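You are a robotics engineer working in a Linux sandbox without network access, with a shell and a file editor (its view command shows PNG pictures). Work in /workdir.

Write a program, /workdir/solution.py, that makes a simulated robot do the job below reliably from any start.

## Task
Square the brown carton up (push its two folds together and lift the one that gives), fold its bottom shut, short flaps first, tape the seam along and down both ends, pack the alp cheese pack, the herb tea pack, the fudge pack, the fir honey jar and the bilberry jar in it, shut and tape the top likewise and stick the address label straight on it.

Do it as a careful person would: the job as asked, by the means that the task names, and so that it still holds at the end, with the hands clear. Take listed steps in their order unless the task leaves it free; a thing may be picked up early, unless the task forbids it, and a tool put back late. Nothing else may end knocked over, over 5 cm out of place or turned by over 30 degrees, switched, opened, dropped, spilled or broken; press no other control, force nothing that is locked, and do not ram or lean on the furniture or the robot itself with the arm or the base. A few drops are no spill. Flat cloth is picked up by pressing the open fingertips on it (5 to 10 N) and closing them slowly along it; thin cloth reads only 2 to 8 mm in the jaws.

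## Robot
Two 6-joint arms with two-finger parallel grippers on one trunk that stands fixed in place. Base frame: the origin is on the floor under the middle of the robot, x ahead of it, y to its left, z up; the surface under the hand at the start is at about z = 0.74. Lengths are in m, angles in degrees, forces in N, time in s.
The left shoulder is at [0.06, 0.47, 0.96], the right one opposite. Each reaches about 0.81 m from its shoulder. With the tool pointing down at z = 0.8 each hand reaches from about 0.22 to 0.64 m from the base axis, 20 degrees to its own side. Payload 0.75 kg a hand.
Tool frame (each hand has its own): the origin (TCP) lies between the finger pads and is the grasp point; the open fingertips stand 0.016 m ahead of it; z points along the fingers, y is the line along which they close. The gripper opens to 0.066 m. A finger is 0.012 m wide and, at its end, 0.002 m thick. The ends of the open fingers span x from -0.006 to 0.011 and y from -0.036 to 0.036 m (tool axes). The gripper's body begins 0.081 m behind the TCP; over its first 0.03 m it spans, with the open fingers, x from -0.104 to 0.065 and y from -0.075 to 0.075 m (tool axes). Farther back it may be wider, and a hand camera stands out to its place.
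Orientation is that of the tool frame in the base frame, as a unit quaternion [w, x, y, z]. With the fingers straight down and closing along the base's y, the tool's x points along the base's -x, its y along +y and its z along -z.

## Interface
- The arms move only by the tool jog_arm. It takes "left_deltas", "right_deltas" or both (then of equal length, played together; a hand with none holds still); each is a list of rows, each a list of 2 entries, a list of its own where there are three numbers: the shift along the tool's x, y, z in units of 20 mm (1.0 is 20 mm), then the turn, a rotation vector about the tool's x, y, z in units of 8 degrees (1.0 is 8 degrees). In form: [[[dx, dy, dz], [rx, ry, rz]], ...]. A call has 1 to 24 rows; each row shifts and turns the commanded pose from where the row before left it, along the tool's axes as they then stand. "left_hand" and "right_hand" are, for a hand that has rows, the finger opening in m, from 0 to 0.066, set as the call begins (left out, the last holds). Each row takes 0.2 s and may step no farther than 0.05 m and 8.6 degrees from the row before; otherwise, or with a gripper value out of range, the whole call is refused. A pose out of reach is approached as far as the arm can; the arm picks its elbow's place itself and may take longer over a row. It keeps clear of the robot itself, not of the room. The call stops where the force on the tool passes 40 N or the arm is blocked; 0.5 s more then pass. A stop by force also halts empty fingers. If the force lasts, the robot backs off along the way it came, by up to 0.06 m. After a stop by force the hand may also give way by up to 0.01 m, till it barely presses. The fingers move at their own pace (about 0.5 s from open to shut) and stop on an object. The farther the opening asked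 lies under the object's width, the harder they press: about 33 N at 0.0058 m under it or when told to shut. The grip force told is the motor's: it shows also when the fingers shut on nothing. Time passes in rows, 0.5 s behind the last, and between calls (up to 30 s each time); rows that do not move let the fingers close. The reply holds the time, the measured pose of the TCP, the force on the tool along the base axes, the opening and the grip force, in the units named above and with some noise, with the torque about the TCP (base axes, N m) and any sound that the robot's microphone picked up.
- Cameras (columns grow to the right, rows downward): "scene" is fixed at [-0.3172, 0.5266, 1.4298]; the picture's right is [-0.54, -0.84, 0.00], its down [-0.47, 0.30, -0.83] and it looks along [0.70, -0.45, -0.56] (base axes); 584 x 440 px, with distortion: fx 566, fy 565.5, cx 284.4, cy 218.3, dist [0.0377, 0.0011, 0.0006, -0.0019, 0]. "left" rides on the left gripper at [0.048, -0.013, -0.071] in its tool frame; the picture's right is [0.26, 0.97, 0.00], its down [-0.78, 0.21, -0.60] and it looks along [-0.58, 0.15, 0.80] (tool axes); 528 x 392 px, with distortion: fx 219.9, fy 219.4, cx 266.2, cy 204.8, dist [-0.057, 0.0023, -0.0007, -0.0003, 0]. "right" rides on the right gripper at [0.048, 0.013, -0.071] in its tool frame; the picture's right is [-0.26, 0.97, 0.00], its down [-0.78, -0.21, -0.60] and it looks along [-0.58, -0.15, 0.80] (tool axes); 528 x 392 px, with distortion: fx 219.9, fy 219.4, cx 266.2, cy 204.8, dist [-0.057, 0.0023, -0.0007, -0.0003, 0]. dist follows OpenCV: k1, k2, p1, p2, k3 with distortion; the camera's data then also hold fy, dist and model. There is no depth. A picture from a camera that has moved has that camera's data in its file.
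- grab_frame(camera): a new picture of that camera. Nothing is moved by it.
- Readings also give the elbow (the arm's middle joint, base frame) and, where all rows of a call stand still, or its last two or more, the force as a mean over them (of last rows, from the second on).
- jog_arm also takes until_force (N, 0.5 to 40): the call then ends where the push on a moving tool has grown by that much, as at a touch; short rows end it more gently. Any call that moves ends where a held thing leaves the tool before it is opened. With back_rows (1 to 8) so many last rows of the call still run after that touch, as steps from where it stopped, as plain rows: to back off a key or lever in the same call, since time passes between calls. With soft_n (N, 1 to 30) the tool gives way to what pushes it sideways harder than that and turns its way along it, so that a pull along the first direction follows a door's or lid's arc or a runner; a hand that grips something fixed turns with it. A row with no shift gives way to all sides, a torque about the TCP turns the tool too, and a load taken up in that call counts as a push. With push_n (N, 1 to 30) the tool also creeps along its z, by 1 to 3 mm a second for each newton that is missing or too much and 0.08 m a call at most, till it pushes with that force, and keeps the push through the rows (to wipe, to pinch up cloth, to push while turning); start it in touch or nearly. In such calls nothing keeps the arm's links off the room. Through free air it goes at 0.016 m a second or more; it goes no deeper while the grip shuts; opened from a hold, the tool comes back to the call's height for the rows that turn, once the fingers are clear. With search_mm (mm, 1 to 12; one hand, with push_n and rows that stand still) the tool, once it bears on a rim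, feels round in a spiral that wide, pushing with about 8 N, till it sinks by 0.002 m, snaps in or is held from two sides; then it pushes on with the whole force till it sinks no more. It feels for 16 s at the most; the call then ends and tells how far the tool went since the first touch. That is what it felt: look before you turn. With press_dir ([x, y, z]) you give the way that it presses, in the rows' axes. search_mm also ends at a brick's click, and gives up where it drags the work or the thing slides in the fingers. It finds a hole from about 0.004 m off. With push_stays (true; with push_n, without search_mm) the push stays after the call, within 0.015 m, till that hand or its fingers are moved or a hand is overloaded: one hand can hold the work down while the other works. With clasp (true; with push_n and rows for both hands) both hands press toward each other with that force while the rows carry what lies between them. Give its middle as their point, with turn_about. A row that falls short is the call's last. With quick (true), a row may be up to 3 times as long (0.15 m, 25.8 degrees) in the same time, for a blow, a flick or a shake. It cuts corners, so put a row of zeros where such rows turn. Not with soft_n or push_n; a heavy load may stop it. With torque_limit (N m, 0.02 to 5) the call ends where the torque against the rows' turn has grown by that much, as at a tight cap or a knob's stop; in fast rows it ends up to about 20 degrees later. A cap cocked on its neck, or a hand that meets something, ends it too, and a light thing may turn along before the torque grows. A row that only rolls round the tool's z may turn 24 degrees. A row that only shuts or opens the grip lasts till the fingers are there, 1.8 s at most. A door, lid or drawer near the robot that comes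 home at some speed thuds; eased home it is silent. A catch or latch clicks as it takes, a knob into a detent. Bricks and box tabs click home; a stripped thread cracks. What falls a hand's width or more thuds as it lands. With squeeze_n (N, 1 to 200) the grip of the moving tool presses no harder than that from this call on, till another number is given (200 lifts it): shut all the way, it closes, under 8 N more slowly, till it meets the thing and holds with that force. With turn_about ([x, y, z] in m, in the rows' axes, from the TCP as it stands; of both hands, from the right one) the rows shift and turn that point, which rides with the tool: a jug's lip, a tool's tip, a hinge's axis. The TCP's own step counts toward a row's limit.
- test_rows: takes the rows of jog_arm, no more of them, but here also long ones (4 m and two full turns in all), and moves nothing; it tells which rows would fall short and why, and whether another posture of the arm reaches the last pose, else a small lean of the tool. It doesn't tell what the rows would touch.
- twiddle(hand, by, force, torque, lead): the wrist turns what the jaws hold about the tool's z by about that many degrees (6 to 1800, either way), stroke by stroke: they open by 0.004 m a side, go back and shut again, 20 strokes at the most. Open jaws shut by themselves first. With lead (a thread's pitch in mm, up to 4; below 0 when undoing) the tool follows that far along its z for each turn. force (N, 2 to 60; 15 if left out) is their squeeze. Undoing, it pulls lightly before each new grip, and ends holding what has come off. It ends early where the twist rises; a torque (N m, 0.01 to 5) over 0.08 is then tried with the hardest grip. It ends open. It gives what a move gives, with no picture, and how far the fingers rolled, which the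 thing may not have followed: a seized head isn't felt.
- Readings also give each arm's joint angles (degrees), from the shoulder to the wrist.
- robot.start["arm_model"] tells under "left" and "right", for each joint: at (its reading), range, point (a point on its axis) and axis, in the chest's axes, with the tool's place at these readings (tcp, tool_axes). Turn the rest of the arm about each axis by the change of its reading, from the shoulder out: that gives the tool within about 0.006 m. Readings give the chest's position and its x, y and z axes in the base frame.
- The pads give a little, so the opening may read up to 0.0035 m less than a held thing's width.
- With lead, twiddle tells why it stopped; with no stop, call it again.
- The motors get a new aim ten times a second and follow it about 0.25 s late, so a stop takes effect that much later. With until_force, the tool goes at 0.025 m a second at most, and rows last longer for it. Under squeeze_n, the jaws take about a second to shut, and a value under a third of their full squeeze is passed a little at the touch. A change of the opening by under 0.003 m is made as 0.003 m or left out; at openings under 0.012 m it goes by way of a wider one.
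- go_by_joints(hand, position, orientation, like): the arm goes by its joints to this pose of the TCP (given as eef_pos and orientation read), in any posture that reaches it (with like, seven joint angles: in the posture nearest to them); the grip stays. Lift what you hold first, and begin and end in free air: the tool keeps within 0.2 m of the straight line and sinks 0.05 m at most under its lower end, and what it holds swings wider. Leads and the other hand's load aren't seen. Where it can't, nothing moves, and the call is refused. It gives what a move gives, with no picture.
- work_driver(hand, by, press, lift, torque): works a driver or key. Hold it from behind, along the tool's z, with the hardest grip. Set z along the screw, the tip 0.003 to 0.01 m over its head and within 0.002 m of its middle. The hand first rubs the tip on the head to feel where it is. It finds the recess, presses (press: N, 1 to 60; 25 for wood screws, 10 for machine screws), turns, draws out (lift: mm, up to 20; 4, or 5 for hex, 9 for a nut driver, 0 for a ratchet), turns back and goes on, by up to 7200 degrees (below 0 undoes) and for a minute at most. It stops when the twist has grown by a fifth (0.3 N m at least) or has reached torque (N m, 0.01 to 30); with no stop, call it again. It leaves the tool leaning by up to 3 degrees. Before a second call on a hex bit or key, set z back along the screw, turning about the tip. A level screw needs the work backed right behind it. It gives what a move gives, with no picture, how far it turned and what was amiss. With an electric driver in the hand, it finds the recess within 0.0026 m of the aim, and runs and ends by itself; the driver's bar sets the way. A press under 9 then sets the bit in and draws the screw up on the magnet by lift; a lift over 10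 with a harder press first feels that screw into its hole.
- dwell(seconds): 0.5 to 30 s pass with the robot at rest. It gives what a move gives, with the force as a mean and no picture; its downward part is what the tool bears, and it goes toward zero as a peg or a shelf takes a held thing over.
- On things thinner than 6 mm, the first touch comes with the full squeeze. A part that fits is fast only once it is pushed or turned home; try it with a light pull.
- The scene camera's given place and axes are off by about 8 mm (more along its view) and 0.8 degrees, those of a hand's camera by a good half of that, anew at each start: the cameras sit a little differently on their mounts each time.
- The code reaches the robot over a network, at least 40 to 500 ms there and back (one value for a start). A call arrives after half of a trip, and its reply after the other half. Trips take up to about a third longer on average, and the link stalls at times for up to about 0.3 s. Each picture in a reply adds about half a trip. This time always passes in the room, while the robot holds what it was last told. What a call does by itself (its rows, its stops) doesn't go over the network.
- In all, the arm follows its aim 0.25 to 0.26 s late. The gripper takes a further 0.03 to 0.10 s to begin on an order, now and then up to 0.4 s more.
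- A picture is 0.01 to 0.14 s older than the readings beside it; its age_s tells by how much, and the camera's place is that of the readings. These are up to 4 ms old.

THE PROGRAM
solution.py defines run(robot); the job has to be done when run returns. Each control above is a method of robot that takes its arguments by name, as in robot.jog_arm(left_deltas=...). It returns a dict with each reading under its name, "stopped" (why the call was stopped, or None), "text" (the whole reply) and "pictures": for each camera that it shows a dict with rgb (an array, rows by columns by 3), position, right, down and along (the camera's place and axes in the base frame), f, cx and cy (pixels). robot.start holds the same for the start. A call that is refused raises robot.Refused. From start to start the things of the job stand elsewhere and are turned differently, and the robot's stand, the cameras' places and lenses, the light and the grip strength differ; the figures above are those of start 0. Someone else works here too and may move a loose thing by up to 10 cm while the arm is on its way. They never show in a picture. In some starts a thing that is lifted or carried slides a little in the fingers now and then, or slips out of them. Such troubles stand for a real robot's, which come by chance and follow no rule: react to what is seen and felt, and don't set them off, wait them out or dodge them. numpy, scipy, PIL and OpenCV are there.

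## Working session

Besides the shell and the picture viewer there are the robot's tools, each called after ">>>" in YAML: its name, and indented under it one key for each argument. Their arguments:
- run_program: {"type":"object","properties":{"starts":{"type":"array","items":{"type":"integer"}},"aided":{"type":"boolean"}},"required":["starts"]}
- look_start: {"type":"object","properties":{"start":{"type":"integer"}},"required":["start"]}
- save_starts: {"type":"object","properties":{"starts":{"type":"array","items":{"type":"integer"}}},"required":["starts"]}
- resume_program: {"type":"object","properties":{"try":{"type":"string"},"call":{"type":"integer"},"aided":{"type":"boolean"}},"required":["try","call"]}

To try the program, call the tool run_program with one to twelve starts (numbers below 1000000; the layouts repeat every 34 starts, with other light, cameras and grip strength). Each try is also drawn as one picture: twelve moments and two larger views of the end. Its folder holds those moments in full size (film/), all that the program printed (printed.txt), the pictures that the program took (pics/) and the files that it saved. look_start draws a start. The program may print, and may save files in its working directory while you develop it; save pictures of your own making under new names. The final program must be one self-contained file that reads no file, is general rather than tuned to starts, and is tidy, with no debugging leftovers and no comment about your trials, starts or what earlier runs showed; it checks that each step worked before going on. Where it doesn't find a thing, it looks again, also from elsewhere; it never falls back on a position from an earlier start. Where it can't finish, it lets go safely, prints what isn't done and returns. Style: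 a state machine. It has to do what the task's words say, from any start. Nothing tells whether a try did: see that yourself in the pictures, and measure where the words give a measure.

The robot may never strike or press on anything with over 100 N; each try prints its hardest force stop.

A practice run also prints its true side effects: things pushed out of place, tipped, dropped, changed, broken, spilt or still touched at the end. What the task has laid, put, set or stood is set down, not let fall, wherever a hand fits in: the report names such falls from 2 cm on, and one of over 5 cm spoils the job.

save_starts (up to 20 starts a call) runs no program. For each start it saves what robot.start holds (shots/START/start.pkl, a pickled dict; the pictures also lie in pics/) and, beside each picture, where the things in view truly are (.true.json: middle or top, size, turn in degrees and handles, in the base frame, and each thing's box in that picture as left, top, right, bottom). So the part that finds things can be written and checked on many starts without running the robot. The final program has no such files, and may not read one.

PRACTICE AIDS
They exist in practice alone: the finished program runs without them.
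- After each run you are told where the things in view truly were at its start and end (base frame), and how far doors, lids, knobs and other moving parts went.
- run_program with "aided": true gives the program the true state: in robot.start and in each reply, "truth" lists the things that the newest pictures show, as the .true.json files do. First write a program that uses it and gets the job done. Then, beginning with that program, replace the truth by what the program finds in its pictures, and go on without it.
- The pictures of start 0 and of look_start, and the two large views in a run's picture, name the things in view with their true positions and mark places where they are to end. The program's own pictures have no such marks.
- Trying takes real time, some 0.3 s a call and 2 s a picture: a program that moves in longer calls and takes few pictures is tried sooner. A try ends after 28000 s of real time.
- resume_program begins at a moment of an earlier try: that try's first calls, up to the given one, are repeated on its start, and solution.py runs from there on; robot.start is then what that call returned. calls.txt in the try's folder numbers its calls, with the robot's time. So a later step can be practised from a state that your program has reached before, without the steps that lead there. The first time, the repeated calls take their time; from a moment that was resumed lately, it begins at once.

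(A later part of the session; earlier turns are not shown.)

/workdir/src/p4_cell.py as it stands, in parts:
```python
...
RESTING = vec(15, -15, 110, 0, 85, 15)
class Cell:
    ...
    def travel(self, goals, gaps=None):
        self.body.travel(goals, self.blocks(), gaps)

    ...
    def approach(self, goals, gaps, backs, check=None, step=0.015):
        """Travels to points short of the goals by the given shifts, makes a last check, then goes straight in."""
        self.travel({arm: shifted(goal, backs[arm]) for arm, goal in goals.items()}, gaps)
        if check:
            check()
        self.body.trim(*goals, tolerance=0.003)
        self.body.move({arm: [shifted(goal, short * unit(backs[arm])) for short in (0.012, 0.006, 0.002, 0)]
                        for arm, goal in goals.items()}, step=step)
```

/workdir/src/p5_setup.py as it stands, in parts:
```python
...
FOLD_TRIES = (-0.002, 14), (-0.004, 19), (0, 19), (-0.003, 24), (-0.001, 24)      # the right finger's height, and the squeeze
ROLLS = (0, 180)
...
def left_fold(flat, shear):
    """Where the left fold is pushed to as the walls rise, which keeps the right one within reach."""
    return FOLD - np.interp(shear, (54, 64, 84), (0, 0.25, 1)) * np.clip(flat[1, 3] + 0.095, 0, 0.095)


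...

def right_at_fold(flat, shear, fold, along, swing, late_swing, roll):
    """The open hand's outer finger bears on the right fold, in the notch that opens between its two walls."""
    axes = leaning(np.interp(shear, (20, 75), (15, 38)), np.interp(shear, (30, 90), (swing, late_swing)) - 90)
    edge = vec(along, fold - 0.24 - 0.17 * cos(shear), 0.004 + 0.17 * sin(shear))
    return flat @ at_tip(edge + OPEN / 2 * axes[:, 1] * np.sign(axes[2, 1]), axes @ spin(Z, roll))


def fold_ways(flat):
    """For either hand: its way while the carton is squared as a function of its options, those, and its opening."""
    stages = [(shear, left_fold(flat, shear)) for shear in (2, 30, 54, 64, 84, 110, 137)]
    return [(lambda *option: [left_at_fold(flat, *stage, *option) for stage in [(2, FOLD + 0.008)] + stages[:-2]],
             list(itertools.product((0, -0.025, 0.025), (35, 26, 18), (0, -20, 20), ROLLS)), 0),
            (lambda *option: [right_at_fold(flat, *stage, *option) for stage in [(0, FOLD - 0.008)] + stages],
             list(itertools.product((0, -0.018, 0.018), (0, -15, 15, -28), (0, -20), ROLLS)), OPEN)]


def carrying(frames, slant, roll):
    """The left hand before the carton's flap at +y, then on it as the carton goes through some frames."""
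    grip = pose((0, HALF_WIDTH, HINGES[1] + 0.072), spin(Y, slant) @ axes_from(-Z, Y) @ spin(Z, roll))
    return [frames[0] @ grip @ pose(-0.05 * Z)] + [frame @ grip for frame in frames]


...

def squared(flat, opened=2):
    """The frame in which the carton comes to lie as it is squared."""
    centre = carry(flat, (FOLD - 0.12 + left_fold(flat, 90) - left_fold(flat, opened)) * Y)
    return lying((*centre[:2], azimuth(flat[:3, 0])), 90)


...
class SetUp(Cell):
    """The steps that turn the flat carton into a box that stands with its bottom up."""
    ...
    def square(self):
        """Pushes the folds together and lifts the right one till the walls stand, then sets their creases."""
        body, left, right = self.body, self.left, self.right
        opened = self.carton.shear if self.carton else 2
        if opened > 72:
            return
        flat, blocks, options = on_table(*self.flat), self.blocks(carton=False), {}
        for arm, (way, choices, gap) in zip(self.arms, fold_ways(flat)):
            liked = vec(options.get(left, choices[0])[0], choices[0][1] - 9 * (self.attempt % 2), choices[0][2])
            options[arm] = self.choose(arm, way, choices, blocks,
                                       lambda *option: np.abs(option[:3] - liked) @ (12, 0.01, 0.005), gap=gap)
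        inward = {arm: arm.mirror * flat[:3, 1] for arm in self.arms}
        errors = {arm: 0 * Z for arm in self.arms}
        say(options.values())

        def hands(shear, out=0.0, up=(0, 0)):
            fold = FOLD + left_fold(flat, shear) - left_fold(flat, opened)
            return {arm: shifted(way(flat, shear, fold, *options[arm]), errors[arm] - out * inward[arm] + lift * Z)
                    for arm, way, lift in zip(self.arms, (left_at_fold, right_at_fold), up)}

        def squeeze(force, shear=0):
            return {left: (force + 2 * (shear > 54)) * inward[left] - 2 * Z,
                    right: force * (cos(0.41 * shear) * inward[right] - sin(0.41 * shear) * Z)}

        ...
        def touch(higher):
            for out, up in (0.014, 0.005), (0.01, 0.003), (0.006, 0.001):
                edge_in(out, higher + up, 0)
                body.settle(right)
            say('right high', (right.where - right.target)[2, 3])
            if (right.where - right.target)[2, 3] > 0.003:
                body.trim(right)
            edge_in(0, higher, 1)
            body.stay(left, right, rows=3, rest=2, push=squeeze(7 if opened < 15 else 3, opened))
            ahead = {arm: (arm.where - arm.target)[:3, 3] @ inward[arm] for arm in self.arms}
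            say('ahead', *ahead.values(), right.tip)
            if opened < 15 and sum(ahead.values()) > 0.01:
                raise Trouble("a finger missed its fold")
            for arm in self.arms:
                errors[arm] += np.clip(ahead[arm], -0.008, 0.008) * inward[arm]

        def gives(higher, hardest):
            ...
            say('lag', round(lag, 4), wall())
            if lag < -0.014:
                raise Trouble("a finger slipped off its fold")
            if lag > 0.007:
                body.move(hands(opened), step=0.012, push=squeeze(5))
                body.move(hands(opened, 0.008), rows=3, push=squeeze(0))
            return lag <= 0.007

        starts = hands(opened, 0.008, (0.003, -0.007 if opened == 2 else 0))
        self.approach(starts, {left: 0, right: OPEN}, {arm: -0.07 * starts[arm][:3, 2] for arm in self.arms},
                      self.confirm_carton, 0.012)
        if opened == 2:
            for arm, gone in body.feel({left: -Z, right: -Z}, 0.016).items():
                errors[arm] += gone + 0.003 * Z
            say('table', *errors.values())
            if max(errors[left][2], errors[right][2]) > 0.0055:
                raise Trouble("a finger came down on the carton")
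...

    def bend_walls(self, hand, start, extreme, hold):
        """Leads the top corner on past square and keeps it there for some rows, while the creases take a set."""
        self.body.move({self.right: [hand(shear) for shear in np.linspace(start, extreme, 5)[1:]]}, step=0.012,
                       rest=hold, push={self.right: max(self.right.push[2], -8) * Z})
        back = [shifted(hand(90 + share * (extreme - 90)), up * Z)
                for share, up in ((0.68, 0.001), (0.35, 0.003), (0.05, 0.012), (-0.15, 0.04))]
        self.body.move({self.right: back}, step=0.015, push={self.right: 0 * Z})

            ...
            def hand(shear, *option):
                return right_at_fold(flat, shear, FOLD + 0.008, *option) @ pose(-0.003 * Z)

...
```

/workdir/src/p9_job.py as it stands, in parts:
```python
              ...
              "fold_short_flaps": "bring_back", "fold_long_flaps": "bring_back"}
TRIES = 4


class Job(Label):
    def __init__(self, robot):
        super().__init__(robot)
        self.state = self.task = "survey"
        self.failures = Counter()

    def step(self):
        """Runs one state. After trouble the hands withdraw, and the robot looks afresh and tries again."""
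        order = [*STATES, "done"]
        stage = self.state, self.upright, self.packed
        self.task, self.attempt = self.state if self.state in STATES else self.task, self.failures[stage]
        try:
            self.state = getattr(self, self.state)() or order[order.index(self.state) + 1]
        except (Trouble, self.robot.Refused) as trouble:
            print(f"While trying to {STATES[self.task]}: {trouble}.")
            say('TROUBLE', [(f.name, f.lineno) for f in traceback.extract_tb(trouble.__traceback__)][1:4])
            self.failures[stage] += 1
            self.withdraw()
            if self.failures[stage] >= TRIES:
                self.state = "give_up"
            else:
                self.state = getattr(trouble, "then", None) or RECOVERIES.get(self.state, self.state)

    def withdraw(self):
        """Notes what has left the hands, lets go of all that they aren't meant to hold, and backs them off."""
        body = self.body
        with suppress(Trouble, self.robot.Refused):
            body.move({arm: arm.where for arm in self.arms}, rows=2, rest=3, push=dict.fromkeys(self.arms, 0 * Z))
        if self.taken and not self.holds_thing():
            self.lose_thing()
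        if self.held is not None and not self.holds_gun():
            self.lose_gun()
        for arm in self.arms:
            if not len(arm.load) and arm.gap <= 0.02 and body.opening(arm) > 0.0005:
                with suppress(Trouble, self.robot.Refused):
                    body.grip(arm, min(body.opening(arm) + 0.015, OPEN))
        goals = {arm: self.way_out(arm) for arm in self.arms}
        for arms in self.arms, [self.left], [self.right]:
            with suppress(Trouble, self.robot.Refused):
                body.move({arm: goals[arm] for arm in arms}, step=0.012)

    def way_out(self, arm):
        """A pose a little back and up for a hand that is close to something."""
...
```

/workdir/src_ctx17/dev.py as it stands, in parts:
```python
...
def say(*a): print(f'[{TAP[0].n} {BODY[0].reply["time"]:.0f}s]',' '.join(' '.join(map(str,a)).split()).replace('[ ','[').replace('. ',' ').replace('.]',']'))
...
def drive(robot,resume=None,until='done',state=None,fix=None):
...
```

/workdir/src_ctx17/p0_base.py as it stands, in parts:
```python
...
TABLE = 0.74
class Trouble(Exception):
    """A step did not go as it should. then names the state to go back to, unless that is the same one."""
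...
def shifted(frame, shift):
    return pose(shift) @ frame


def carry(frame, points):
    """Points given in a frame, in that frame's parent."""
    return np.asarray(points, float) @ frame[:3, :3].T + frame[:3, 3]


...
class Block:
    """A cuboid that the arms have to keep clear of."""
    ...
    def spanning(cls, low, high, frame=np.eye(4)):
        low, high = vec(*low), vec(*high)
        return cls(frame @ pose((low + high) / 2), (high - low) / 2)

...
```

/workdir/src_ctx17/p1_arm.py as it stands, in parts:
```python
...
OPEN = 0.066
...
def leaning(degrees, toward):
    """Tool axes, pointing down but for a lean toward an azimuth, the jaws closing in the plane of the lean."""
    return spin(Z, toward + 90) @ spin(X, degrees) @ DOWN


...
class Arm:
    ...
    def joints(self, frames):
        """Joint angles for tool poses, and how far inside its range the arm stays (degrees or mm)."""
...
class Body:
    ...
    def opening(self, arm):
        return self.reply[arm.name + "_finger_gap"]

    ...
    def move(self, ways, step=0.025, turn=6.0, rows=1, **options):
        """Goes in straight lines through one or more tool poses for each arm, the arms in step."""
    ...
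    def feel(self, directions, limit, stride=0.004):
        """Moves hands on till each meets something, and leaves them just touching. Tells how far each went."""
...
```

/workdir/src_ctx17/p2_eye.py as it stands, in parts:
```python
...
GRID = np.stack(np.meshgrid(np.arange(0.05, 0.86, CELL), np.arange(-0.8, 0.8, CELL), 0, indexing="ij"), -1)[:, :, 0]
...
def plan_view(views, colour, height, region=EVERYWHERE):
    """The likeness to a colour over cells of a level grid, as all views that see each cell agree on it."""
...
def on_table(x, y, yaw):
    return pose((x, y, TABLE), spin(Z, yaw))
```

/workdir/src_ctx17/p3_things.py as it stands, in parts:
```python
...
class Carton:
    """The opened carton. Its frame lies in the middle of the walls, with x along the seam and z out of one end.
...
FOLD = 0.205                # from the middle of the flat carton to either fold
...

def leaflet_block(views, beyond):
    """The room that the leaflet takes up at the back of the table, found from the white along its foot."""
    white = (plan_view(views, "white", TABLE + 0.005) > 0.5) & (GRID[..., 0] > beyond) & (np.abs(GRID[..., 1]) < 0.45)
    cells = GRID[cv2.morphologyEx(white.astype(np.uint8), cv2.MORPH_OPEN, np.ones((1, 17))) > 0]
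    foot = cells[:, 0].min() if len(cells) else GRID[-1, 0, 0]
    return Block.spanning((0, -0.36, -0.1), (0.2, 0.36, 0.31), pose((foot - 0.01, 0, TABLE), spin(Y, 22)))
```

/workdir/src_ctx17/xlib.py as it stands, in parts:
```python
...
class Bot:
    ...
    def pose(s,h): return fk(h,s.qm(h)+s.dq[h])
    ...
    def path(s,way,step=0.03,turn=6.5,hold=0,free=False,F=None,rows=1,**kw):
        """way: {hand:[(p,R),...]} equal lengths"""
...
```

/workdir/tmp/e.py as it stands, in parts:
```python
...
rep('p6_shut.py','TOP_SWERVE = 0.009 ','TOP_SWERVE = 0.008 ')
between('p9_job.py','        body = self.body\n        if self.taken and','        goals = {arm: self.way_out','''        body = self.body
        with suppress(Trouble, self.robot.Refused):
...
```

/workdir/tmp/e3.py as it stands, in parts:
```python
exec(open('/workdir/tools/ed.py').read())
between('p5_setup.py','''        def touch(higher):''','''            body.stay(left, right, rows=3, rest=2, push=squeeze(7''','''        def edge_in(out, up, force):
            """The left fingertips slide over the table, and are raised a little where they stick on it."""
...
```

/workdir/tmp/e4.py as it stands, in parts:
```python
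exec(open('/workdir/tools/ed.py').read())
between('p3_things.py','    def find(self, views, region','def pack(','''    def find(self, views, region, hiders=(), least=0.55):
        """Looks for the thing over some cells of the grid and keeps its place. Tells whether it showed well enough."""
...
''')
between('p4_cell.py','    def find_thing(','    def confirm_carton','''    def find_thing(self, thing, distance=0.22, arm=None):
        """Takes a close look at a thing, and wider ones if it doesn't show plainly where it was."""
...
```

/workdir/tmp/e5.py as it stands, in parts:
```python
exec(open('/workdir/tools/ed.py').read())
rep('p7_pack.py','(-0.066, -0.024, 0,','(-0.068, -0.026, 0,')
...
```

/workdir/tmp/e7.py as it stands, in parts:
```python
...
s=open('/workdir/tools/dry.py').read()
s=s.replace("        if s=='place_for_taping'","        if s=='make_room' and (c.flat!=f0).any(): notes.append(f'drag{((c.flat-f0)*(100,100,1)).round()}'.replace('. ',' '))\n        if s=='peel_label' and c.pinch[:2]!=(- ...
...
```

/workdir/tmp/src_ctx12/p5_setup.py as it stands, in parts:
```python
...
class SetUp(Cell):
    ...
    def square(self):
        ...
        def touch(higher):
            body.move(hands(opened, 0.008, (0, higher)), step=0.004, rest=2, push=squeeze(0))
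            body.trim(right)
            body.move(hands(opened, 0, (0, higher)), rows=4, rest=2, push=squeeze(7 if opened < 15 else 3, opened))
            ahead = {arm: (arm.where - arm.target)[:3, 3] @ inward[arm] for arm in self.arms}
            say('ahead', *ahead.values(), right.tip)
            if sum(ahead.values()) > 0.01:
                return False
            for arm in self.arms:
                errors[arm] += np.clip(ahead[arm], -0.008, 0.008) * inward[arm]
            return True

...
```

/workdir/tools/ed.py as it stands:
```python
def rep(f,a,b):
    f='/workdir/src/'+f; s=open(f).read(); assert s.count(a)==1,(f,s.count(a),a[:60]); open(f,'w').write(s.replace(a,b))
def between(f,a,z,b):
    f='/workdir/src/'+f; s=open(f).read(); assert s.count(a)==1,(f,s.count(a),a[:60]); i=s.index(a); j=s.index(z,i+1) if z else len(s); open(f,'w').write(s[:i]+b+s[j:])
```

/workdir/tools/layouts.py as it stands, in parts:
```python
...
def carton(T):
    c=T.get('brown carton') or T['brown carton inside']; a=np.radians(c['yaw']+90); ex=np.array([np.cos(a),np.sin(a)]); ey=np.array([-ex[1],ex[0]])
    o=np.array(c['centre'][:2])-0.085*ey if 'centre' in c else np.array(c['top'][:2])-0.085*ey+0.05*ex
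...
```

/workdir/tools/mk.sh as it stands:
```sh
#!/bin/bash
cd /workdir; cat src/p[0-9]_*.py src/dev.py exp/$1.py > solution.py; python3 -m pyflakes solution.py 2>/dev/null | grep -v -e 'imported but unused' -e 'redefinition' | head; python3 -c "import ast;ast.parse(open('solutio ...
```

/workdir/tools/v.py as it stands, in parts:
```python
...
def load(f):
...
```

```bash
cd /workdir && cat > tmp/g1.py <<'E'
import sys,pickle,re,glob,os,numpy as np
from collections import Counter
for d in sorted(sum([glob.glob(f'/workdir/runs/{p}_start*') for p in sys.argv[1:]],[])):
    txt=open(d+'/printed.txt').read()
    L={e['n']:e for e in pickle.load(open(d+'/log.pkl','rb'))}
    out=[]
    for m in re.finditer(r'^\[(\d+) \d+s\] ((?:alp|herb|fudge|fir|bilb)[a-z ]+) \((.*)\)',txt,re.M):
        n=int(m[1]); seq=[L[k] for k in range(n,n+24) if k in L]
        g=[k for k,e in enumerate(seq) if e['left']['gap']<0.058 and k>1]
        if not g: continue
        e=seq[g[0]+1]; left=[s for s in seq[g[0]:g[0]+14] if s['stopped'] and 'left the tool' in s['stopped']]
        out.append(f"{m[2][:3]}({m[3].replace(' ','')}) g{e['left']['gap']*1000:.1f} f{e['left'].get('grip',0)}"+(f" DROP z{(left[0]['left']['pos'][2]-e['left']['pos'][2])*1000:.0f}" if left else ''))
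    print(os.path.basename(d)[:3],os.path.basename(d)[9:],' | '.join(out))
print(e['left'].keys())
E
python3 tmp/g1.py 079; sed -n 5,23p src/dev.py
```

```text
079 34 alp(0,-18,0) g52.1 f0 | her(0,6,0) g49.0 f0 | fud(0,-6,0) g47.1 f0 | fir(240,-30,0) g49.8 f0 | bil(270,18,0) g49.0 f0
079 35 alp(0,24,0) g51.9 f0 | her(0,6,0) g49.1 f0 | fud(0,-6,0) g47.2 f0 | fir(90,-30,0) g49.5 f0 | bil(300,6,0) g49.5 f0
079 36 alp(0,18,0) g51.8 f0 | her(0,6,0) g48.9 f0 | fud(180,-6,0) g47.0 f0 | fir(75,-24,0) g50.0 f0 | bil(30,-30,0) g49.7 f0
079 37 alp(0,0,0) g51.8 f0 | fud(0,-42,0) g46.9 f0 | alp(0,24,0) g52.2 f0 | her(0,6,0) g49.0 f0 | fud(0,-6,0) g46.9 f0 | fir(345,-30,0) g50.0 f0 | bil(240,-30,0) g49.7 f0
079 40 alp(0,24,0) g51.9 f0 DROP z78 | alp(0,24,0) g51.9 f0 DROP z74 | alp(0,24,0) g51.9 f0 DROP z121 | alp(0,24,0) g51.9 f0 | her(0,6,0) g49.0 f0 | fud(0,-18,0) g47.3 f0 | fir(75,-30,0) g49.0 f0 | bil(300,18,0) g47.9 f0
079 41 alp(0,24,0) g51.8 f0 | her(0,6,0) g48.8 f0 | fud(0,-6,0) g47.2 f0 | fir(240,-30,0) g49.8 f0 | bil(315,6,0) g49.8 f0
079 48 alp(0,18,0) g52.1 f0 | her(0,6,0) g48.7 f0 | fud(180,-12,0) g46.8 f0 | fir(60,-24,0) g49.3 f0 | bil(270,-30,0) g49.9 f0
079 52 alp(0,24,0) g51.8 f0 | her(0,-6,0) g49.0 f0 | fud(0,-6,0) g47.0 f0 | fir(90,-24,0) g49.8 f0 | bil(315,0,0) g49.6 f0
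079 53 
079 58 alp(0,24,0) g51.8 f0 | her(0,6,0) g48.9 f0 DROP z73 | her(0,6,0) g48.6 f0 | fud(0,6,0) g46.7 f0 | fir(60,-30,0) g49.7 f0 | bil(315,-6,0) g49.7 f0
079 66 
079 67 alp(0,24,0) g52.0 f0 DROP z82 | alp(0,24,0) g52.0 f0 DROP z52 | alp(0,24,0) g52.0 f0 | her(0,6,0) g49.1 f0 DROP z68 | her(0,6,0) g49.4 f0 | fud(0,6,0) g47.1 f0 | fir(90,-30,0) g49.7 f0 | bil(225,-30,0) g49.9 f0 DROP z81 | bil(240,-30,0) g49.7 f0
dict_keys(['pos', 'quat', 'q', 'F', 'gap', 'aim', 'off', 'push'])
class Tap:
    def __init__(s, robot):
        s.robot, s.start, s.Refused, s.n, s.truth, s.shots, s.last, s.fresh = robot, robot.start, robot.Refused, 0, {}, [], robot.start, []
        s.keep(robot.start)
    def keep(s, r):
        if 'truth' in r: s.fresh = r['truth']
        for t in r.get('truth') or []: s.truth[t['name']] = dict(t, n=s.n)
        if 'left_eef_pos' in r: s.last = r
    def __getattr__(s, name):
        f = getattr(s.robot, name)
        def call(**k):
            r = f(**k); s.n += 1; s.keep(r)
            if 'left_eef_pos' in r: LOG.append(dict(n=s.n, t=r['time'], truth=r.get('truth'), stopped=r['stopped'], heard=r.get('heard'), text=' '.join(f'{x}: {r[x]}' for x in r if 'reach' in x), **{h: dict(pos=r[h+'_eef_pos'], quat=r[h+'_orientation'], q=r[h+'_joint angles'], F=r[h+'_contact_force'], gap=r[h+'_finger_gap'], aim=a.aim.copy(), off=a.offsets.copy(), push=a.push.copy()) for h, a in zip(('left','right'), BODY[0].arms)}))
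            if name == 'jog_arm' and LOG[-1]['text']: print('      REACH', s.n, LOG[-1]['text'][:300])
            if name == 'grab_frame':
                b = BODY[0]
                s.shots.append(dict(n=s.n, cam=k['camera'], truth=r.get('truth'), read=[a.read.copy() for a in b.arms], gap=[b.opening(a) for a in b.arms], load=[a.load for a in b.arms], offsets=[a.offsets.copy() for a in b.arms]))
            return r
        return call
```

```bash
cd /workdir && cp -r src src_ctx18 && cat > tmp/e1.py <<'E'
exec(open('/workdir/tools/ed.py').read())
between('p3_things.py','def leaflet_block(views, beyond):','    return Block.spanning((0, -0.36','''def leaflet_block(views, beyond):
    """The room that the leaflet takes up at the back of the table, found from the largest patch of white there."""
    white = np.uint8((plan_view(views, "white", TABLE + 0.005) > 0.5) & (GRID[..., 0] > beyond) & (np.abs(GRID[..., 1]) < 0.45))
    patches = cv2.connectedComponents(white)[1]
    largest = np.bincount(patches[white > 0], minlength=1).argmax()
    cells = GRID[cv2.morphologyEx(white * (patches == largest), cv2.MORPH_OPEN, np.ones((1, 17))) > 0]
    foot = cells[:, 0].min() if len(cells) else GRID[-1, 0, 0]
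''')
rep('p4_cell.py','''        self.travel({arm: shifted(goal, backs[arm]) for arm, goal in goals.items()}, gaps)
''','''        def short_of(arm):
            poses = [shifted(goals[arm], share * backs[arm]) for share in (1, 0.75, 0.5)]
            return next((hand for hand in poses if arm.joints(hand)[1] > -2), poses[0])

        self.travel({arm: short_of(arm) for arm in goals}, gaps)
''')
rep('p5_setup.py','''def right_at_fold(flat, shear, fold, along, swing, late_swing, roll):
    """The open hand's outer finger bears on the right fold, in the notch that opens between its two walls."""
    axes = leaning(np.interp(shear, (20, 75), (15, 38)), np.interp(shear, (30, 90), (swing, late_swing)) - 90)
''','''def right_at_fold(flat, shear, fold, along, swing, late_swing, roll, lean):
    """The open hand's outer finger bears on the right fold, in the notch that opens between its two walls."""
    axes = leaning(np.interp(shear, (5, 15, 20, 75), (lean, 15, 15, 38)), np.interp(shear, (30, 90), (swing, late_swing)) - 90)
''')
between('p5_setup.py','def fold_ways(flat):','def carrying(','''def fold_ways(flat, lean=15):
    """For either hand: its way while the carton is squared as a function of its options, those, and its opening."""
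    def way(hand, stages):
        return lambda *option: [hand(flat, *stages[0], *option) @ pose(-0.05 * Z)] + [hand(flat, *stage, *option) for stage in stages]

    stages = [(shear, left_fold(flat, shear)) for shear in (2, 30, 54, 64, 84, 110, 137)]
    return [(way(left_at_fold, [(2, FOLD + 0.008)] + stages[:-2]),
             list(itertools.product((0, -0.025, 0.025), (35, 26, 18), (0, -20, 20), ROLLS)), 0),
            (way(right_at_fold, [(0, FOLD - 0.008)] + stages),
             list(itertools.product((0, -0.018, 0.018), (0, -15, 15, -28), (0, -20), ROLLS, [lean])), OPEN)]


''')
rep('p5_setup.py','''def squared(flat, opened=2):
    """The frame in which the carton comes to lie as it is squared."""
    centre = carry(flat, (FOLD - 0.12 + left_fold(flat, 90) - left_fold(flat, opened)) * Y)
''','''def squared(flat):
    """The frame in which the carton comes to lie as it is squared."""
    centre = carry(flat, (left_fold(flat, 90) - 0.12) * Y)
''')
rep('p5_setup.py','''        """Pushes the folds together and lifts the right one till the walls stand, then sets their creases."""
        body, left, right = self.body, self.left, self.right
        opened = self.carton.shear if self.carton else 2
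        if opened > 72:
            return
        flat, blocks, options = on_table(*self.flat), self.blocks(carton=False), {}
        for arm, (way, choices, gap) in zip(self.arms, fold_ways(flat)):
''','''        """Pushes the folds together and lifts the right one till the walls stand, then sets their creases.

        A carton that has sprung half open is first pressed down with the right hand's inner finger,
        which brings its fold level with the outer one.
        """
        body, left, right = self.body, self.left, self.right
        sprung = self.carton.shear if self.carton else 0
        if sprung > 72:
            return
        flat, blocks, options, opened = on_table(*self.flat), self.blocks(carton=False), {}, 5 if sprung else 2
        for arm, (way, choices, gap) in zip(self.arms, fold_ways(flat, 4 if sprung else 15)):
''')
rep('p5_setup.py','''            fold = FOLD + left_fold(flat, shear) - left_fold(flat, opened)
            return {arm: shifted(way(flat, shear, fold, *options[arm]), errors[arm] - out * inward[arm] + lift * Z)
''','''            return {arm: shifted(way(flat, shear, left_fold(flat, shear), *options[arm]), errors[arm] - out * inward[arm] + lift * Z)
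''')
rep('p5_setup.py','''push=squeeze(7 if opened < 15 else 3, opened))''','''push=squeeze(7, opened))''')
rep('p5_setup.py','''            if opened < 15 and sum(ahead.values()) > 0.01:''','''            if sum(ahead.values()) > 0.01:''')
between('p5_setup.py','        starts = hands(opened, 0.008, (0.003, -0.007','    def bend_walls(','''        def stands_alone(press):
            """Whether the right finger, pressing the carton on the table, keeps it open as the left hand gives way."""
            for out, down, more in (0, 0, 0), (0.018, 0.008, 4):
                body.move({left: shifted(hands(84)[left], -out * inward[left] - down * Z), right: right.target}, step=0.006,
                          rows=3, rest=2, push={left: 0 * Z, right: inward[right] - (press + more) * Z})
                say('press', press + more, body.force(right))
                if body.force(right)[2] < 8.5:
                    return False
            return True

        starts = hands(opened, 0.008, (0.003, -0.007))
        if sprung:
            flattening = [right_at_fold(flat, shear, FOLD - 0.016, *options[right]) for shear in np.linspace(sprung, opened, 6)]
            starts[right] = flattening[0]
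        self.approach(starts, {left: 0, right: OPEN}, {arm: -0.07 * starts[arm][:3, 2] for arm in self.arms},
                      self.confirm_carton, 0.012)
        if sprung:
            body.move({right: flattening}, step=0.012)
        for arm, gone in body.feel({left: -Z} if sprung else {left: -Z, right: -Z}, 0.016).items():
            errors[arm] += gone + 0.003 * Z
        say('table', *errors.values())
        if max(errors[left][2], errors[right][2]) > 0.0055:
            raise Trouble("a finger came down on the carton")
        if not any(gives(*way) for way in FOLD_TRIES[self.attempt:self.attempt + 2]):
            raise Trouble("the folds do not give")
        for shear, force in (42, 6), (54, 4), (64, 4), (74, 3), (84, 3):
            body.move(hands(shear), step=0.012, rest=0, push=squeeze(force, shear))
        if not any(stands_alone(press) for press in (6, 9, 12, 15, 18)):
            body.move({arm: [hands(shear)[arm] for shear in (74, 64, 54, 42, 30)] for arm in self.arms}, step=0.012, push=squeeze(2))
            raise Trouble("the carton does not stay under the finger")
        body.move({left: [shifted(left.target, up * Z - out * inward[left]) for out, up in ((0.004, 0.004), (0.012, 0.058))]}, step=0.01)
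        self.carton = Carton(squared(flat))
        self.travel({left: RESTING})
        if body.force(right)[2] < 5:
            raise Trouble("the carton has slipped from under the finger")
        self.bend_walls(lambda shear: hands(shear)[right], 84, 137, 24)

''')
rep('p9_job.py','''TRIES = 4
''','''TRIES = 4
SLIPS = 20                  # so many things may slip out of the hands before that counts against the tries
''')
rep('p9_job.py','''        self.failures = Counter()
''','''        self.failures, self.slips = Counter(), 0
''')
rep('p9_job.py','''            self.failures[stage] += 1
            self.withdraw()
''','''            slipped = self.withdraw()
            self.slips += slipped
            self.failures[stage] += not slipped or self.slips > SLIPS
''')
rep('p9_job.py','''        """Notes what has left the hands, lets go of all that they aren't meant to hold, and backs them off."""
        body = self.body
''','''        """Lets go of all that the hands aren't meant to hold and backs them off. Tells whether a load has left them."""
        body, loads = self.body, sum(len(arm.load) for arm in self.arms)
''')
rep('p9_job.py','''                body.move({arm: goals[arm] for arm in arms}, step=0.012)
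''','''                body.move({arm: goals[arm] for arm in arms}, step=0.012)
        return sum(len(arm.load) for arm in self.arms) < loads
''')
E
python3 tmp/e1.py && cat src/p6_shut.py
```

```text
# ---------------------------------------------------------------- shutting and taping

FLAP_OPTIONS = list(itertools.product((0, -0.025, 0.025), (-0.1, 0.1, 0.35, 0.65), (-0.25, 0, 0.25, 0.5, 0.8), range(0, 360, 45)))
SHORT_DOWN = 85             # from this angle on a short flap lets the long ones pass over it
SHORT_LOW = 62              # from this one on it can be held down for them
LONG_OVER = 35              # from this angle on a long flap keeps the short ones down
LONG_DOWN = 45              # from this angle on the open hand comes down on both long flaps
SPRUNG = 52                 # where the long flaps spring back to
TOP_SWERVE = 0.008          # how far the roller is thrown aside as the push turns from the end to the top
SHUT = vec(89, SPRUNG, 89, SPRUNG), np.full(4, 90.0)        # the flaps before and after they are taped
TAPE_COURSE = {"far end": (np.linspace(vec(-END, 0, TOP - 0.016), vec(-END, 0, TOP - 0.036), 4), -X),
               "seam": (np.linspace(vec(-0.108, 0, TOP), vec(0.108, 0, TOP), 19), Z),
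               "near end": (np.linspace(vec(END, 0, TOP - 0.016), vec(END, 0, TOP - 0.036), 4), X)}


def fingertip_on(point, normal, axes):
    """The pose in which the shut fingertips just touch a board whose middle plane passes through a point."""
    return at_tip(point + (BOARD / 2 + np.abs(normal @ axes[:, :2]) @ (0.006, 0.002)) * normal, axes)


def long_stages(first, last):
    return [(angle, np.interp(angle, (-40, 0), (0.075, 0.055))) for angle in np.linspace(first - 4, last, 10)]


def push_side(stages):
    """1 where a flap is pushed from outside, -1 where it is pushed from inside."""
    return 1 if stages[-1][0] >= stages[0][0] else -1


def flap_dislike(along, out, aside, roll):
    return 4 * abs(along) + 0.5 * np.hypot(out, aside) + 0.3 * (roll % 90 > 0)


def wedge(across, aside, roll):
    """The open hand in the carton's frame, one fingertip on the far short flap, the other finger's back on the near one."""
    axes = axes_from(-Z - 0.58 * X + aside * Y, X - 0.58 * Z)
    return at_tip(vec(-0.051, across, HINGES[0] - 0.005) + OPEN / 2 * axes[:, 1], axes @ spin(Z, roll))


def gun_turns():
    """The poses in which the tape gun is turned before it is tilted. Tipped past upright, it would swing in the jaws."""
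    return [pose((0.42, -0.33, 1.06), gun_grip((0, 0, yaw))[:3, :3]) for yaw in (-60, -118)]


def stripe_contrast(view, frame, points, normal):
    """How much the hue differs from that on either side, at points on a face of the carton. NaN where they don't show."""
    across = vec(-0.042, -0.011, 0.011, 0.042) + vec(-0.008, 0, 0.008)[:, None]
    spots = carry(frame, points[:, None, None] + across[..., None] * Y)
    pixels, tones = view.pixels(within(view.frame(), spots)), view.tones()
    hues = np.stack([view.sample(tones[..., k], pixels) for k in (0, 1)], -1)
    facing = unit(view.frame()[:3, 3] - spots[:, 1, 1]) @ frame[:3, :3] @ normal > 0.3
    contrast = np.linalg.norm(hues[:, :, 1:3] - hues[:, :, ::3].mean(2, keepdims=True), axis=-1).min(2).max(1)
    return np.where(facing & (view.sample(view.open, pixels) > 0.9).all((1, 2)), contrast, np.nan)


class Shut(SetUp):
    """The steps that fold the flaps at the carton's upper end and tape them down."""

    swerve = 0.0            # how far beside the seam the roller is aimed, so that it runs on it

    def ways_to_push(self, arm, flap, stages):
        """The ranked ways for a hand to push a flap through stages: its angles, each with the radius that is pushed."""
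        def way(*option):
            start, *hands = self.finger_way(arm, flap, stages, *option)
            return [shifted(start, 0.04 * Z), *hands, shifted(hands[4], 0.05 * Z)]

        others = [block for k, block in enumerate(self.carton.panel_blocks[:8]) if k % 4 != flap]
        return self.ranked(arm, way, FLAP_OPTIONS, self.blocks(carton=False) + others, flap_dislike, gap=0)

    def push_flaps(self, pushes, force, hold, chosen=None):
        """Pushes two facing flaps at once, so that the pushes cancel, and holds them while their creases set.

        pushes holds the flap and its stages for each hand.
        """
        body = self.body

        def away(arm, stage):
            flap, stages = pushes[arm]
            return push_side(stages) * self.carton.normal(flap, stages[stage][0])

        chosen = chosen or self.choose_pair(*(self.ways_to_push(arm, *pushes[arm]) for arm in self.arms), (0, 0),
                                            lambda left, right: 25 * abs(left[0] - right[0]))
        ways = {arm: self.finger_way(arm, *pushes[arm], *option) for arm, option in chosen.items()}
        self.approach({arm: way.pop(0) for arm, way in ways.items()}, dict.fromkeys(ways, 0), dict.fromkeys(ways, 0.04 * Z),
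                      self.confirm_carton)
        try:
            body.move({arm: way[:-2] for arm, way in ways.items()}, step=0.01, rest=0)
            body.move({arm: way[-2:] for arm, way in ways.items()}, step=0.01, rest=hold,
                      push={arm: -force * away(arm, -1) for arm in ways})
        except Trouble:
            reached = min(np.linalg.norm((way - arm.where)[:, :3, 3], axis=1).argmin() for arm, way in ways.items())
            body.move({arm: way[reached::-1] for arm, way in ways.items()}, step=0.008, push=dict.fromkeys(ways, 0 * Z))
            raise
        say('held', true_box(), [((a.where - a.target)[:3, 3] * 1000).round() for a in self.arms])
        body.move({arm: way[-2:3:-1] for arm, way in ways.items()}, step=0.015, rest=0, push=dict.fromkeys(ways, 0 * Z))
        body.move({arm: shifted(arm.target, 0.05 * Z + 0.01 * away(arm, 4)) for arm in ways})

    def finger_way(self, arm, flap, stages, along, out, aside, roll):
        """The shut hand clear of a flap's edge, then behind the flap at each stage. It leans outward and toward its shoulder."""
        carton, side = self.carton, push_side(stages)
        outward, crease = carton.outward(flap), carton.outward(flap + 1)
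        crease = crease * np.sign(crease @ (arm.shoulder - carton.frame[:3, 3]))

        def axes(angle):
            lean = out * np.interp(angle, (90, 140), (1, 0.6)) * outward + aside * np.interp(angle, (20, 95), (1, flap % 2)) * crease
            return axes_from(-Z - lean, carton.outward(roll / 90))

        hands = [fingertip_on(carton.on_flap(flap, angle, radius, along), side * carton.normal(flap, angle), axes(angle))
                 for angle, radius in stages]
        first = stages[0][0]
        return [shifted(hands[0], 0.015 * side * carton.normal(flap, first) + 0.022 * max(-side * sin(first), 0) * outward), *hands]

    def push_short_flaps(self, deepest):
        stages = [(angle, np.interp(angle, (-20, 10, 90, 115), (0.075, 0.06, 0.06, 0.042)))
                  for angle in np.linspace(min(self.carton.upper[::2]) - 6, deepest, 10)]
        self.push_flaps({self.left: (0, stages), self.right: (2, stages)}, 2, 22)
        self.carton.upper[::2], self.carton.shear = 0.56 * deepest, 90
        self.measure_flaps(0, 2)

    def fold_short_flaps(self):
        """Folds them in far past level, since they spring back by two fifths. The goods limit that at the top."""
        self.measure_flaps(0, 2)
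        for deepest, enough in ((137, SHORT_LOW), (141, SHORT_LOW)) if self.upright else ((155, 90), (158, 100), (158, SHORT_DOWN)):
            if min(self.carton.upper[::2]) < enough:
                self.push_short_flaps(deepest)
        if min(self.carton.upper[::2]) < SHORT_LOW:
            raise Trouble("the short flaps don't stay down")

    def tuck(self):
        """Holds both short flaps down with the open left hand while the right one brings a long flap over them."""
        body, left, right = self.body, self.left, self.right
        frame, stages = self.carton.frame, long_stages(self.carton.upper[1], 84)

        def way(*option):
            return [shifted(frame @ wedge(*option), up * Z) for up in [0.07] + [0] * (len(stages) + 1)]

        blocks = self.blocks(carton=False) + [replace(self.carton, upper=self.carton.upper - 15).panel_blocks[k] for k in (0, 3, 7)]
        blocks += [replace(self.carton, upper=np.full(4, angle)).panel_blocks[5] for angle in (30, 50, 70)]
        wedges = self.ranked(left, way, itertools.product((-0.033, -0.024), (-0.1, 0.05, 0.2, 0.35), ROLLS), blocks, gap=OPEN)
        chosen = self.choose_pair(wedges, self.ways_to_push(right, 1, stages), (OPEN, 0))
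        self.approach({left: way(*chosen[left])[1]}, {left: OPEN}, {left: 0.07 * Z}, self.confirm_carton, 0.008)
        body.stay(left, rows=2, push={left: -3 * Z})
        self.carton.upper[::2] = 95
        self.push_flaps({right: (1, stages)}, 2, 10, {right: chosen[right]})
        body.move({left: shifted(left.target, 0.08 * Z)}, step=0.012, push={left: 0 * Z})
        self.carton.upper[:3] = 87, 48, 87
        self.measure_flaps(1, 3)
        if self.carton.upper[1] < LONG_OVER:
            raise Trouble("the long flap does not stay over the short ones", then="fold_short_flaps")

    def push_long_flaps(self):
        """Folds both at once. Where one is ahead, the empty carton would give way, so that hand only backs its wall."""
        least, flaps = min(self.carton.upper[1::2]), {self.left: 3, self.right: 1}
        folded = [flap for flap in (1, 3) if self.upright or self.carton.upper[flap] < least + 12]
        self.push_flaps({arm: (flap, long_stages(least, 91) if flap in folded else [(0, -0.012)] * 10)
                         for arm, flap in flaps.items()}, 7 if len(folded) == 2 else 2, 12)
        self.carton.upper[folded] = SPRUNG

    def fold_long_flaps(self):
        self.measure_flaps(1, 3)
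        if max(self.carton.upper[1::2]) < LONG_OVER:
            if self.upright:
                self.tuck()
            elif self.attempt:
                self.push_short_flaps(158)
        for _ in range(3):
            if min(self.carton.upper[1::2]) < LONG_DOWN:
                self.push_long_flaps()
                self.measure_flaps(1, 3)
            if max(self.carton.upper[1::2]) < LONG_OVER:
                break
        if min(self.carton.upper[1::2]) < LONG_DOWN:
            raise Trouble("the long flaps don't stay down")
        self.carton.upper[::2] = 89

    def hold_gun(self, held):
        """Notes how the tape gun sits in the right hand, or that it has left it."""
        self.held = held
        self.right.hold(*() if held is None else (held, GUN_BALLS, GUN_WEIGHT, 96))
        self.right.push_point = FINGERTIP * Z if held is None else carry(held, ROLLER)

    def lose_gun(self):
        """Notes that the tape gun has slipped out of the hand, to be sought below it."""
        frame = self.right.where @ self.held
        self.gun.place = vec(*frame[:2, 3], azimuth(frame[:3, 0]))
        self.gun_slipped = True
        self.loose.append(self.gun)
        self.hold_gun(None)

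    def gun_arc(self):
        """The hand's way up from the lying tape gun, round its nose while that still rests on the table."""
        arc = [shifted(gun_grip(self.gun.place), ahead * heading(self.gun.place[2]) + up * Z)
               for ahead, up in ((0, 0), (0.003, 0.03), (0.02, 0.09), (0.05, 0.15), (0.05, 0.25))]
        return arc[:2] + [self.right.drawn_in(hand) for hand in arc[2:]]

    def fetch_gun(self):
        """Lifts the tape gun in a light grip, so that it swings nose down, and then grips it hard."""
        if self.held is None:
            self.find_gun()
            if not self.in_reach(self.gun):
                self.shift_gun(self.gun_place())
            self.take_gun(180)
            self.loose.remove(self.gun)
            self.hold_gun(gun_in_hand())
            self.body.move({self.right: self.gun_arc()[1:-1]}, step=0.015, rest=0, squeeze_n=14)
        self.body.move({self.right: self.gun_arc()[-1]}, step=0.015, rest=5)
        self.body.move({self.right: gun_turns()}, step=0.02, rest=0, squeeze_n=200)

    def return_gun(self):
        if self.held is None:
            return
        if self.upright:
            foot = footprints([self.carton.frame])
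            homes = [(cost + crowding(foot, gun_room(gun))[0], gun.place) for gun, cost in self.homes() if self.in_reach(gun)]
            self.gun.place = min(homes + [(1.5, self.gun.place)], key=lambda home: home[0])[1]
        right, arc = self.right, self.gun_arc()
        self.travel({right: gun_turns()[-1]})
        self.body.move({right: [gun_turns()[0], arc[-1]]}, step=0.02, rest=0)
        self.body.move({right: arc[-2::-1]}, step=0.01, rest=3)
        self.hold_gun(None)
        self.loose.append(self.gun)
        self.leave_gun()

    def check_tape(self):
        """Looks at the seam and at both ends. Tape that is missing or broken is laid afresh."""
        views = self.inspect(0.02, (1, 6, 1, 6), SHUT)
        frame = self.carton.frame
        for arm, flap in (self.left, 0), (self.right, 2):
            outward = self.carton.outward(flap)
            views += self.look(frame[:3, 3] + END * outward + 0.035 * Z, 0.21,
                               {arm: azimuth(outward) - vec(48, 35, 20, 0)}, elevations=(28, 38))[:1]
        for name, (points, normal) in TAPE_COURSE.items():
            contrast = np.fmax.reduce([stripe_contrast(view, frame, points, normal) for view in views])
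            say(name, (contrast * 100).round())
            if np.mean(contrast < 0.06) > 0.1:
                raise Trouble(f"there is not enough tape on the {name}", then="place_for_taping")
        return "peel_label" if self.upright else None

    def roller(self, along, up, tilt):
        """The right hand's pose for a stage of the roller."""
        aside = self.swerve - wrist_flex(tilt)
        return self.carton.frame @ shifted(roller_at(along, up, tilt), aside * Y) @ np.linalg.inv(self.held)

    def sight_gun(self):
        """Sees the tape gun and the carton together, so that the roller comes down right on the seam."""
        point, seam = carry(self.carton.frame, (-0.14, 0, 0.08)), azimuth(self.carton.frame[:3, 0])
        views = self.look(point, 0.3, {self.left: seam - vec(90, 75, 60)}, elevations=(40, 50, 60))
        views += self.look(point, 0.3, {self.left: seam - vec(20, 0, -15)}, elevations=(40, 50, 60))[:1]
        self.find_carton(views, 0.006, 3, 1, (1, 4, 1, 4), SHUT if self.attempt else ())

        def held(values):
            return nudge(values[3:]) @ gun_in_hand(values[0], (values[1], 0, values[2]))

        fits = [fit(views, lambda values: placed(self.right.where @ held(values), GUN), "anything",
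                    np.r_[GUN_DROOP + more, np.zeros(8)], (6, 0.012, 0.006, 0.002, 0.002, 0.002, 1, 1, 1), 0.03,
                    hiders=self.hiders(self.gun), creases=True) for more in (0, -9, 9, 18)]
        result = max(fits, key=lambda found: found.support)
        say('gun', result.values, round(result.support, 2), result.marks, true_gun(self))
        if result.support < 0.5:
            raise Trouble("the tape gun does not show in the hand", then="return_gun" if self.attempt else None)
        self.hold_gun(held(result.values))

    def sweep(self, stages):
        """The balls that the right arm fills as the roller goes through some stages."""
        centres, radii = self.right.balls(self.right.joints([self.roller(*stage) for stage in stages])[0])
        return centres.reshape(1, -1, 3), np.tile(radii, len(stages))

    def press_down(self, hands, gap, force, other):
        """The left hand comes down on the carton's top in the easiest of some poses, given in the carton's frame."""
        left, frame = self.left, self.carton.frame
        goal = frame @ self.choose(left, lambda hand: [shifted(frame @ hand, 0.06 * Z), frame @ hand], zip(hands),
                                   self.blocks(carton=False), gap=gap, other=other)[0]
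        self.approach({left: shifted(goal, 0.008 * Z)}, {left: gap}, {left: 0.06 * Z}, step=0.01)
        self.body.move({left: shifted(goal, 0.003 * Z)}, rows=4, rest=2, push={left: -force * Z})

    def lift_left(self):
        left = self.left
        self.body.move({left: shifted(left.where, 0.02 * Z) @ pose(-0.04 * Z)}, step=0.01, push={left: 0 * Z})

    def roll(self, stages, force, step=0.006, rest=1):
        """Leads the roller through stages (along, up, tilt), pushing along and up with the two forces given.

        Tells how far along and up it has got.
        """
        right, axes = self.right, self.carton.frame[:3, :3]
        self.body.move({right: [self.roller(*stage) for stage in stages]}, step=step, turn=3, rest=rest,
                       push={right: axes @ (force[0], 0, force[1])})
        along, aside, up = within(self.carton.frame, carry(right.where, right.push_point))
        self.swerve = np.clip(self.swerve - 0.5 * (aside + wrist_flex(stages[-1][2])), -0.015, 0.015)
        say(np.round(stages[-1], 3), self.body.reply.get('heard') or '', self.snap('scene') and true_gun(self))
        return along, up - TOP

    def round_edge(self, stages, force, passed):
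        """Moves the pressed roller on by small steps till it rolls round an edge. Tells whether that was felt."""
        return any(passed(*self.roll([stage], force, rest=0)) for stage in stages)

    def tape(self):
        """Holds the long flaps down and draws the tape up the far end, along the seam and down the near end."""
        if self.held is None:
            return "fetch_gun"
        self.swerve = 0.0
        self.travel({self.right: self.roller(-WALL - 0.04, -0.02, 0)})
        self.sight_gun()
        if self.taping_costs([self.carton.frame])[0] > 1.2:
            raise Trouble("the carton has got out of the tape gun's reach", then="return_gun")
        self.press_down([at_tip(vec(0.08, 0, TOP), axes_from(-Z - lean * X, Y) @ spin(Z, roll))
                         for lean in (0.55, 0.4) for roll in ROLLS], OPEN, 8, self.sweep([(-0.045, ROLLER_RADIUS, 8)]))
        try:
            self.lay_tape()
        except Trouble:
            self.tear_off()
            raise
        self.lift_left()

    def tear_off(self):
        """Takes the tape gun up and away while the left hand still holds the carton, which cuts the tape."""
        right = self.right
        outward = unit((carry(right.where, right.push_point) - self.carton.frame[:3, 3]) * (1, 1, 0))
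        self.body.move({right: [right.drawn_in(shifted(right.where, 0.015 * outward + up * Z)) for up in (0.015, 0.07, 0.13)]},
                       step=0.012, push={right: 0 * Z})

    def lay_tape(self):
        body, right, wall, top = self.body, self.right, WALL, ROLLER_RADIUS
        self.roll([(-wall - 0.012, -LEG - 0.004, -3)], (0, 0), 0.012)
        body.trim(right, tolerance=0.003)
        self.roll([(-wall, -LEG + 0.012, -3)], (6, 0), 0.003, 2)
        pressed, _ = self.roll([(-wall, -0.008, 0)], (6, 0))
        if not self.round_edge([(-wall + 1.5 * max(up - 0.008, 0), up, 0) for up in np.arange(-0.002, 0.03, 0.0025)], (6, 0),
                               lambda along, _: along > pressed + 0.01):
            raise Trouble("the roller does not get round the carton's edge")
        self.carton.upper[:] = 90
        self.swerve -= TOP_SWERVE
        self.roll([(-0.075, top, 6)], (0, -8), 0.012)
        self.roll([(-0.04, top, 8)], (0, -8))
        self.lift_left()
        self.press_down([at_tip(vec(0, -0.066, TOP), leaning(lean, toward) @ spin(Z, roll))
                         for lean, toward in ((42, -65), (48, -75)) for roll in ROLLS], 0, 5,
                        self.sweep([(-0.04, top, 8), (0.02, top, 20), (0.07, top, 32)]))
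        for along, tilt in (0.02, 20), (0.07, 34):
            self.roll([(along, top, tilt)], (0, -8))
        _, level = self.roll([(0.115, top, 54)], (0, -8))
        self.round_edge([(along, top, 58) for along in np.arange(0.12, 0.156, 0.004)], (0, -7.5), lambda _, up: up < level - 0.008)
        for up in -0.012, -0.025, -0.04, -LEG:
            self.roll([(wall, up, 63)], (-5, 0), 0.005)
        self.roll([(wall + 0.012, -LEG, 63)], (0, 0), 0.004, 0)
        self.roll([(wall + 0.03, -0.04, 52), (wall + 0.04, -0.01, 40)], (0, 0), 0.008)
        self.roll([(wall + 0.035, 0.02, 32), (wall + 0.02, 0.05, 25), (wall - 0.01, 0.08, 20)], (0, 0), 0.012)
```

```bash
cd /workdir && cat > exp/k.py <<'E'
_bend=SetUp.bend_walls
def bend(s,hand,start,extreme,hold):
    if not getattr(s,'_once',0):
        s._once=1; more=(0,0,22)[int(abs(s.flat[2])*1000)%3]
        s.body.move({s.right:[hand(84+more)]},step=0.012,rest=3)
        s.body.move({s.right:[shifted(hand(a),0.002*Z) for a in (74,60,45+more)]+[shifted(hand(40+more),0.06*Z)]},push={s.right:0*Z},step=0.012); raise Trouble('forced')
    return _bend(s,hand,start,extreme,hold)
SetUp.bend_walls=bend
def main(robot): drive(robot,until='stand_up')
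E
cat tools/dryall.sh; (time J=0 U=stand_up bash tools/dryall.sh 0 1 2 3 4 5 6 7 8 9 10 11 12 13 14 15 16 17 18 19 20 21 22 23 24 25 26 27 28 29 30 31 32 33) 2>&1 | tail -45 | cut -c1-200
```

```text
#!/bin/bash
cd /workdir; export OMP_NUM_THREADS=1 OPENBLAS_NUM_THREADS=1; L=${@:-$(seq 0 33)}
echo $L | tr ' ' '\n' | xargs -P2 -n3 python3 tools/dry.py 2>&1 | sort -n > tmp/dry.txt; cat tmp/dry.txt
0 14s drag[  4  -4 -24.] mgun4.5/-8 FAIL square0/0: the carton does not stay under the finger []
1 20s FAIL square0/0: the carton does not stay under the finger []
2 15s drag[4 0 8.] mgun5.0/0 FAIL square0/0: the carton does not stay under the finger []
3 4s aside:alp  aside:fudg mgun1.0/-16 FAIL square0/0: the carton does not stay under the finger []
4 6s drag[14  1 -8.] FAIL square0/0: the carton does not stay under the finger []
5 20s drag[8 0 0.] mgun4.5/0 FAIL square0/0: the carton does not stay under the finger []
6 20s drag[  2   0 -16.] FAIL square0/0: the carton does not stay under the finger []
7 2s mgun3.6/-0 FAIL square0/0: the carton does not stay under the finger []
8 22s aside:fudg aside:fir  drag[ 10   0 -32.] mgun4.5/-24 FAIL square0/0: the carton does not stay under the finger []
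9 19s aside:herb drag[ 2  0 -8.] mgun0.0/-8 FAIL square0/0: the carton does not stay under the finger []
10 23s drag[-2  1  8.] mgun1.0/-16 FAIL square0/0: the carton does not stay under the finger []
11 2s aside:herb mgun2.2/-8 FAIL square0/0: the carton does not stay under the finger []
12 16s drag[  8  -2 -16.] mgun3.6/-8 FAIL square0/0: the carton does not stay under the finger []
13 1s FAIL square0/0: the carton does not stay under the finger []
14 20s drag[ 4  0 -8.] mgun9.4/-16 FAIL square0/0: the carton does not stay under the finger []
15 15s drag[2 0 8.] mgun4.0/0 FAIL square0/0: the carton does not stay under the finger []
16 8s aside:fudg mgun1.0/-8 FAIL square0/0: the carton does not stay under the finger []
17 9s drag[ 2 -1 -8.] mgun4.0/-8 FAIL square0/0: the carton does not stay under the finger []
18 11s drag[ 6 -1  0.] FAIL square0/0: the carton does not stay under the finger []
19 9s mgun8.9/-8 FAIL square0/0: the carton does not stay under the finger []
20 7s mgun8.2/-8 FAIL square0/0: the carton does not stay under the finger []
21 16s drag[  4  -2 -16.] mgun2.0/-8 FAIL square0/0: the carton does not stay under the finger []
22 10s drag[ 10  -3 -16.] mgun8.1/0 FAIL square0/0: the carton does not stay under the finger []
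23 12s mgun2.2/-0 FAIL square0/0: the carton does not stay under the finger []
24 15s drag[4 2 0.] FAIL square0/0: the carton does not stay under the finger []
25 5s mgun2.8/-0 FAIL square0/0: the carton does not stay under the finger []
26 1s FAIL square0/0: the carton does not stay under the finger []
27 14s aside:alp  aside:herb drag[  8   1 -16.] mgun6.3/-16 FAIL square0/0: the carton does not stay under the finger []
28 14s drag[ 12   0 -16.] mgun2.8/-8 FAIL square0/0: the carton does not stay under the finger []
29 19s drag[4 1 0.] mgun2.8/-8 FAIL square0/0: the carton does not stay under the finger []
30 19s aside:alp  aside:herb drag[ 6  1 -8.] mgun2.8/-8 FAIL square0/0: the carton does not stay under the finger []
31 20s aside:fudg drag[ 2 -3  8.] mgun5.0/-8 FAIL square0/0: the carton does not stay under the finger []
32 15s drag[ 0 -3 16.] mgun5.7/-0 FAIL square0/0: the carton does not stay under the finger []
33 12s drag[8 0 8.] FAIL square0/0: the carton does not stay under the finger []

real	3m44.675s
user	7m20.784s
sys	0m1.343s
```

```bash
cd /workdir && grep -n "force" tools/dry.py | cut -c1-220; bash tools/mk.sh k
```

```text
19:    b.send=send; b.reply=dict(time=0); b.force=lambda arm:np.zeros(3); b.feel=lambda d,*a:{arm:-0.004*Z for arm in d}
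40:    def round_edge(stages,force,passed):
42:            c.roll([s],force,rest=0)
```

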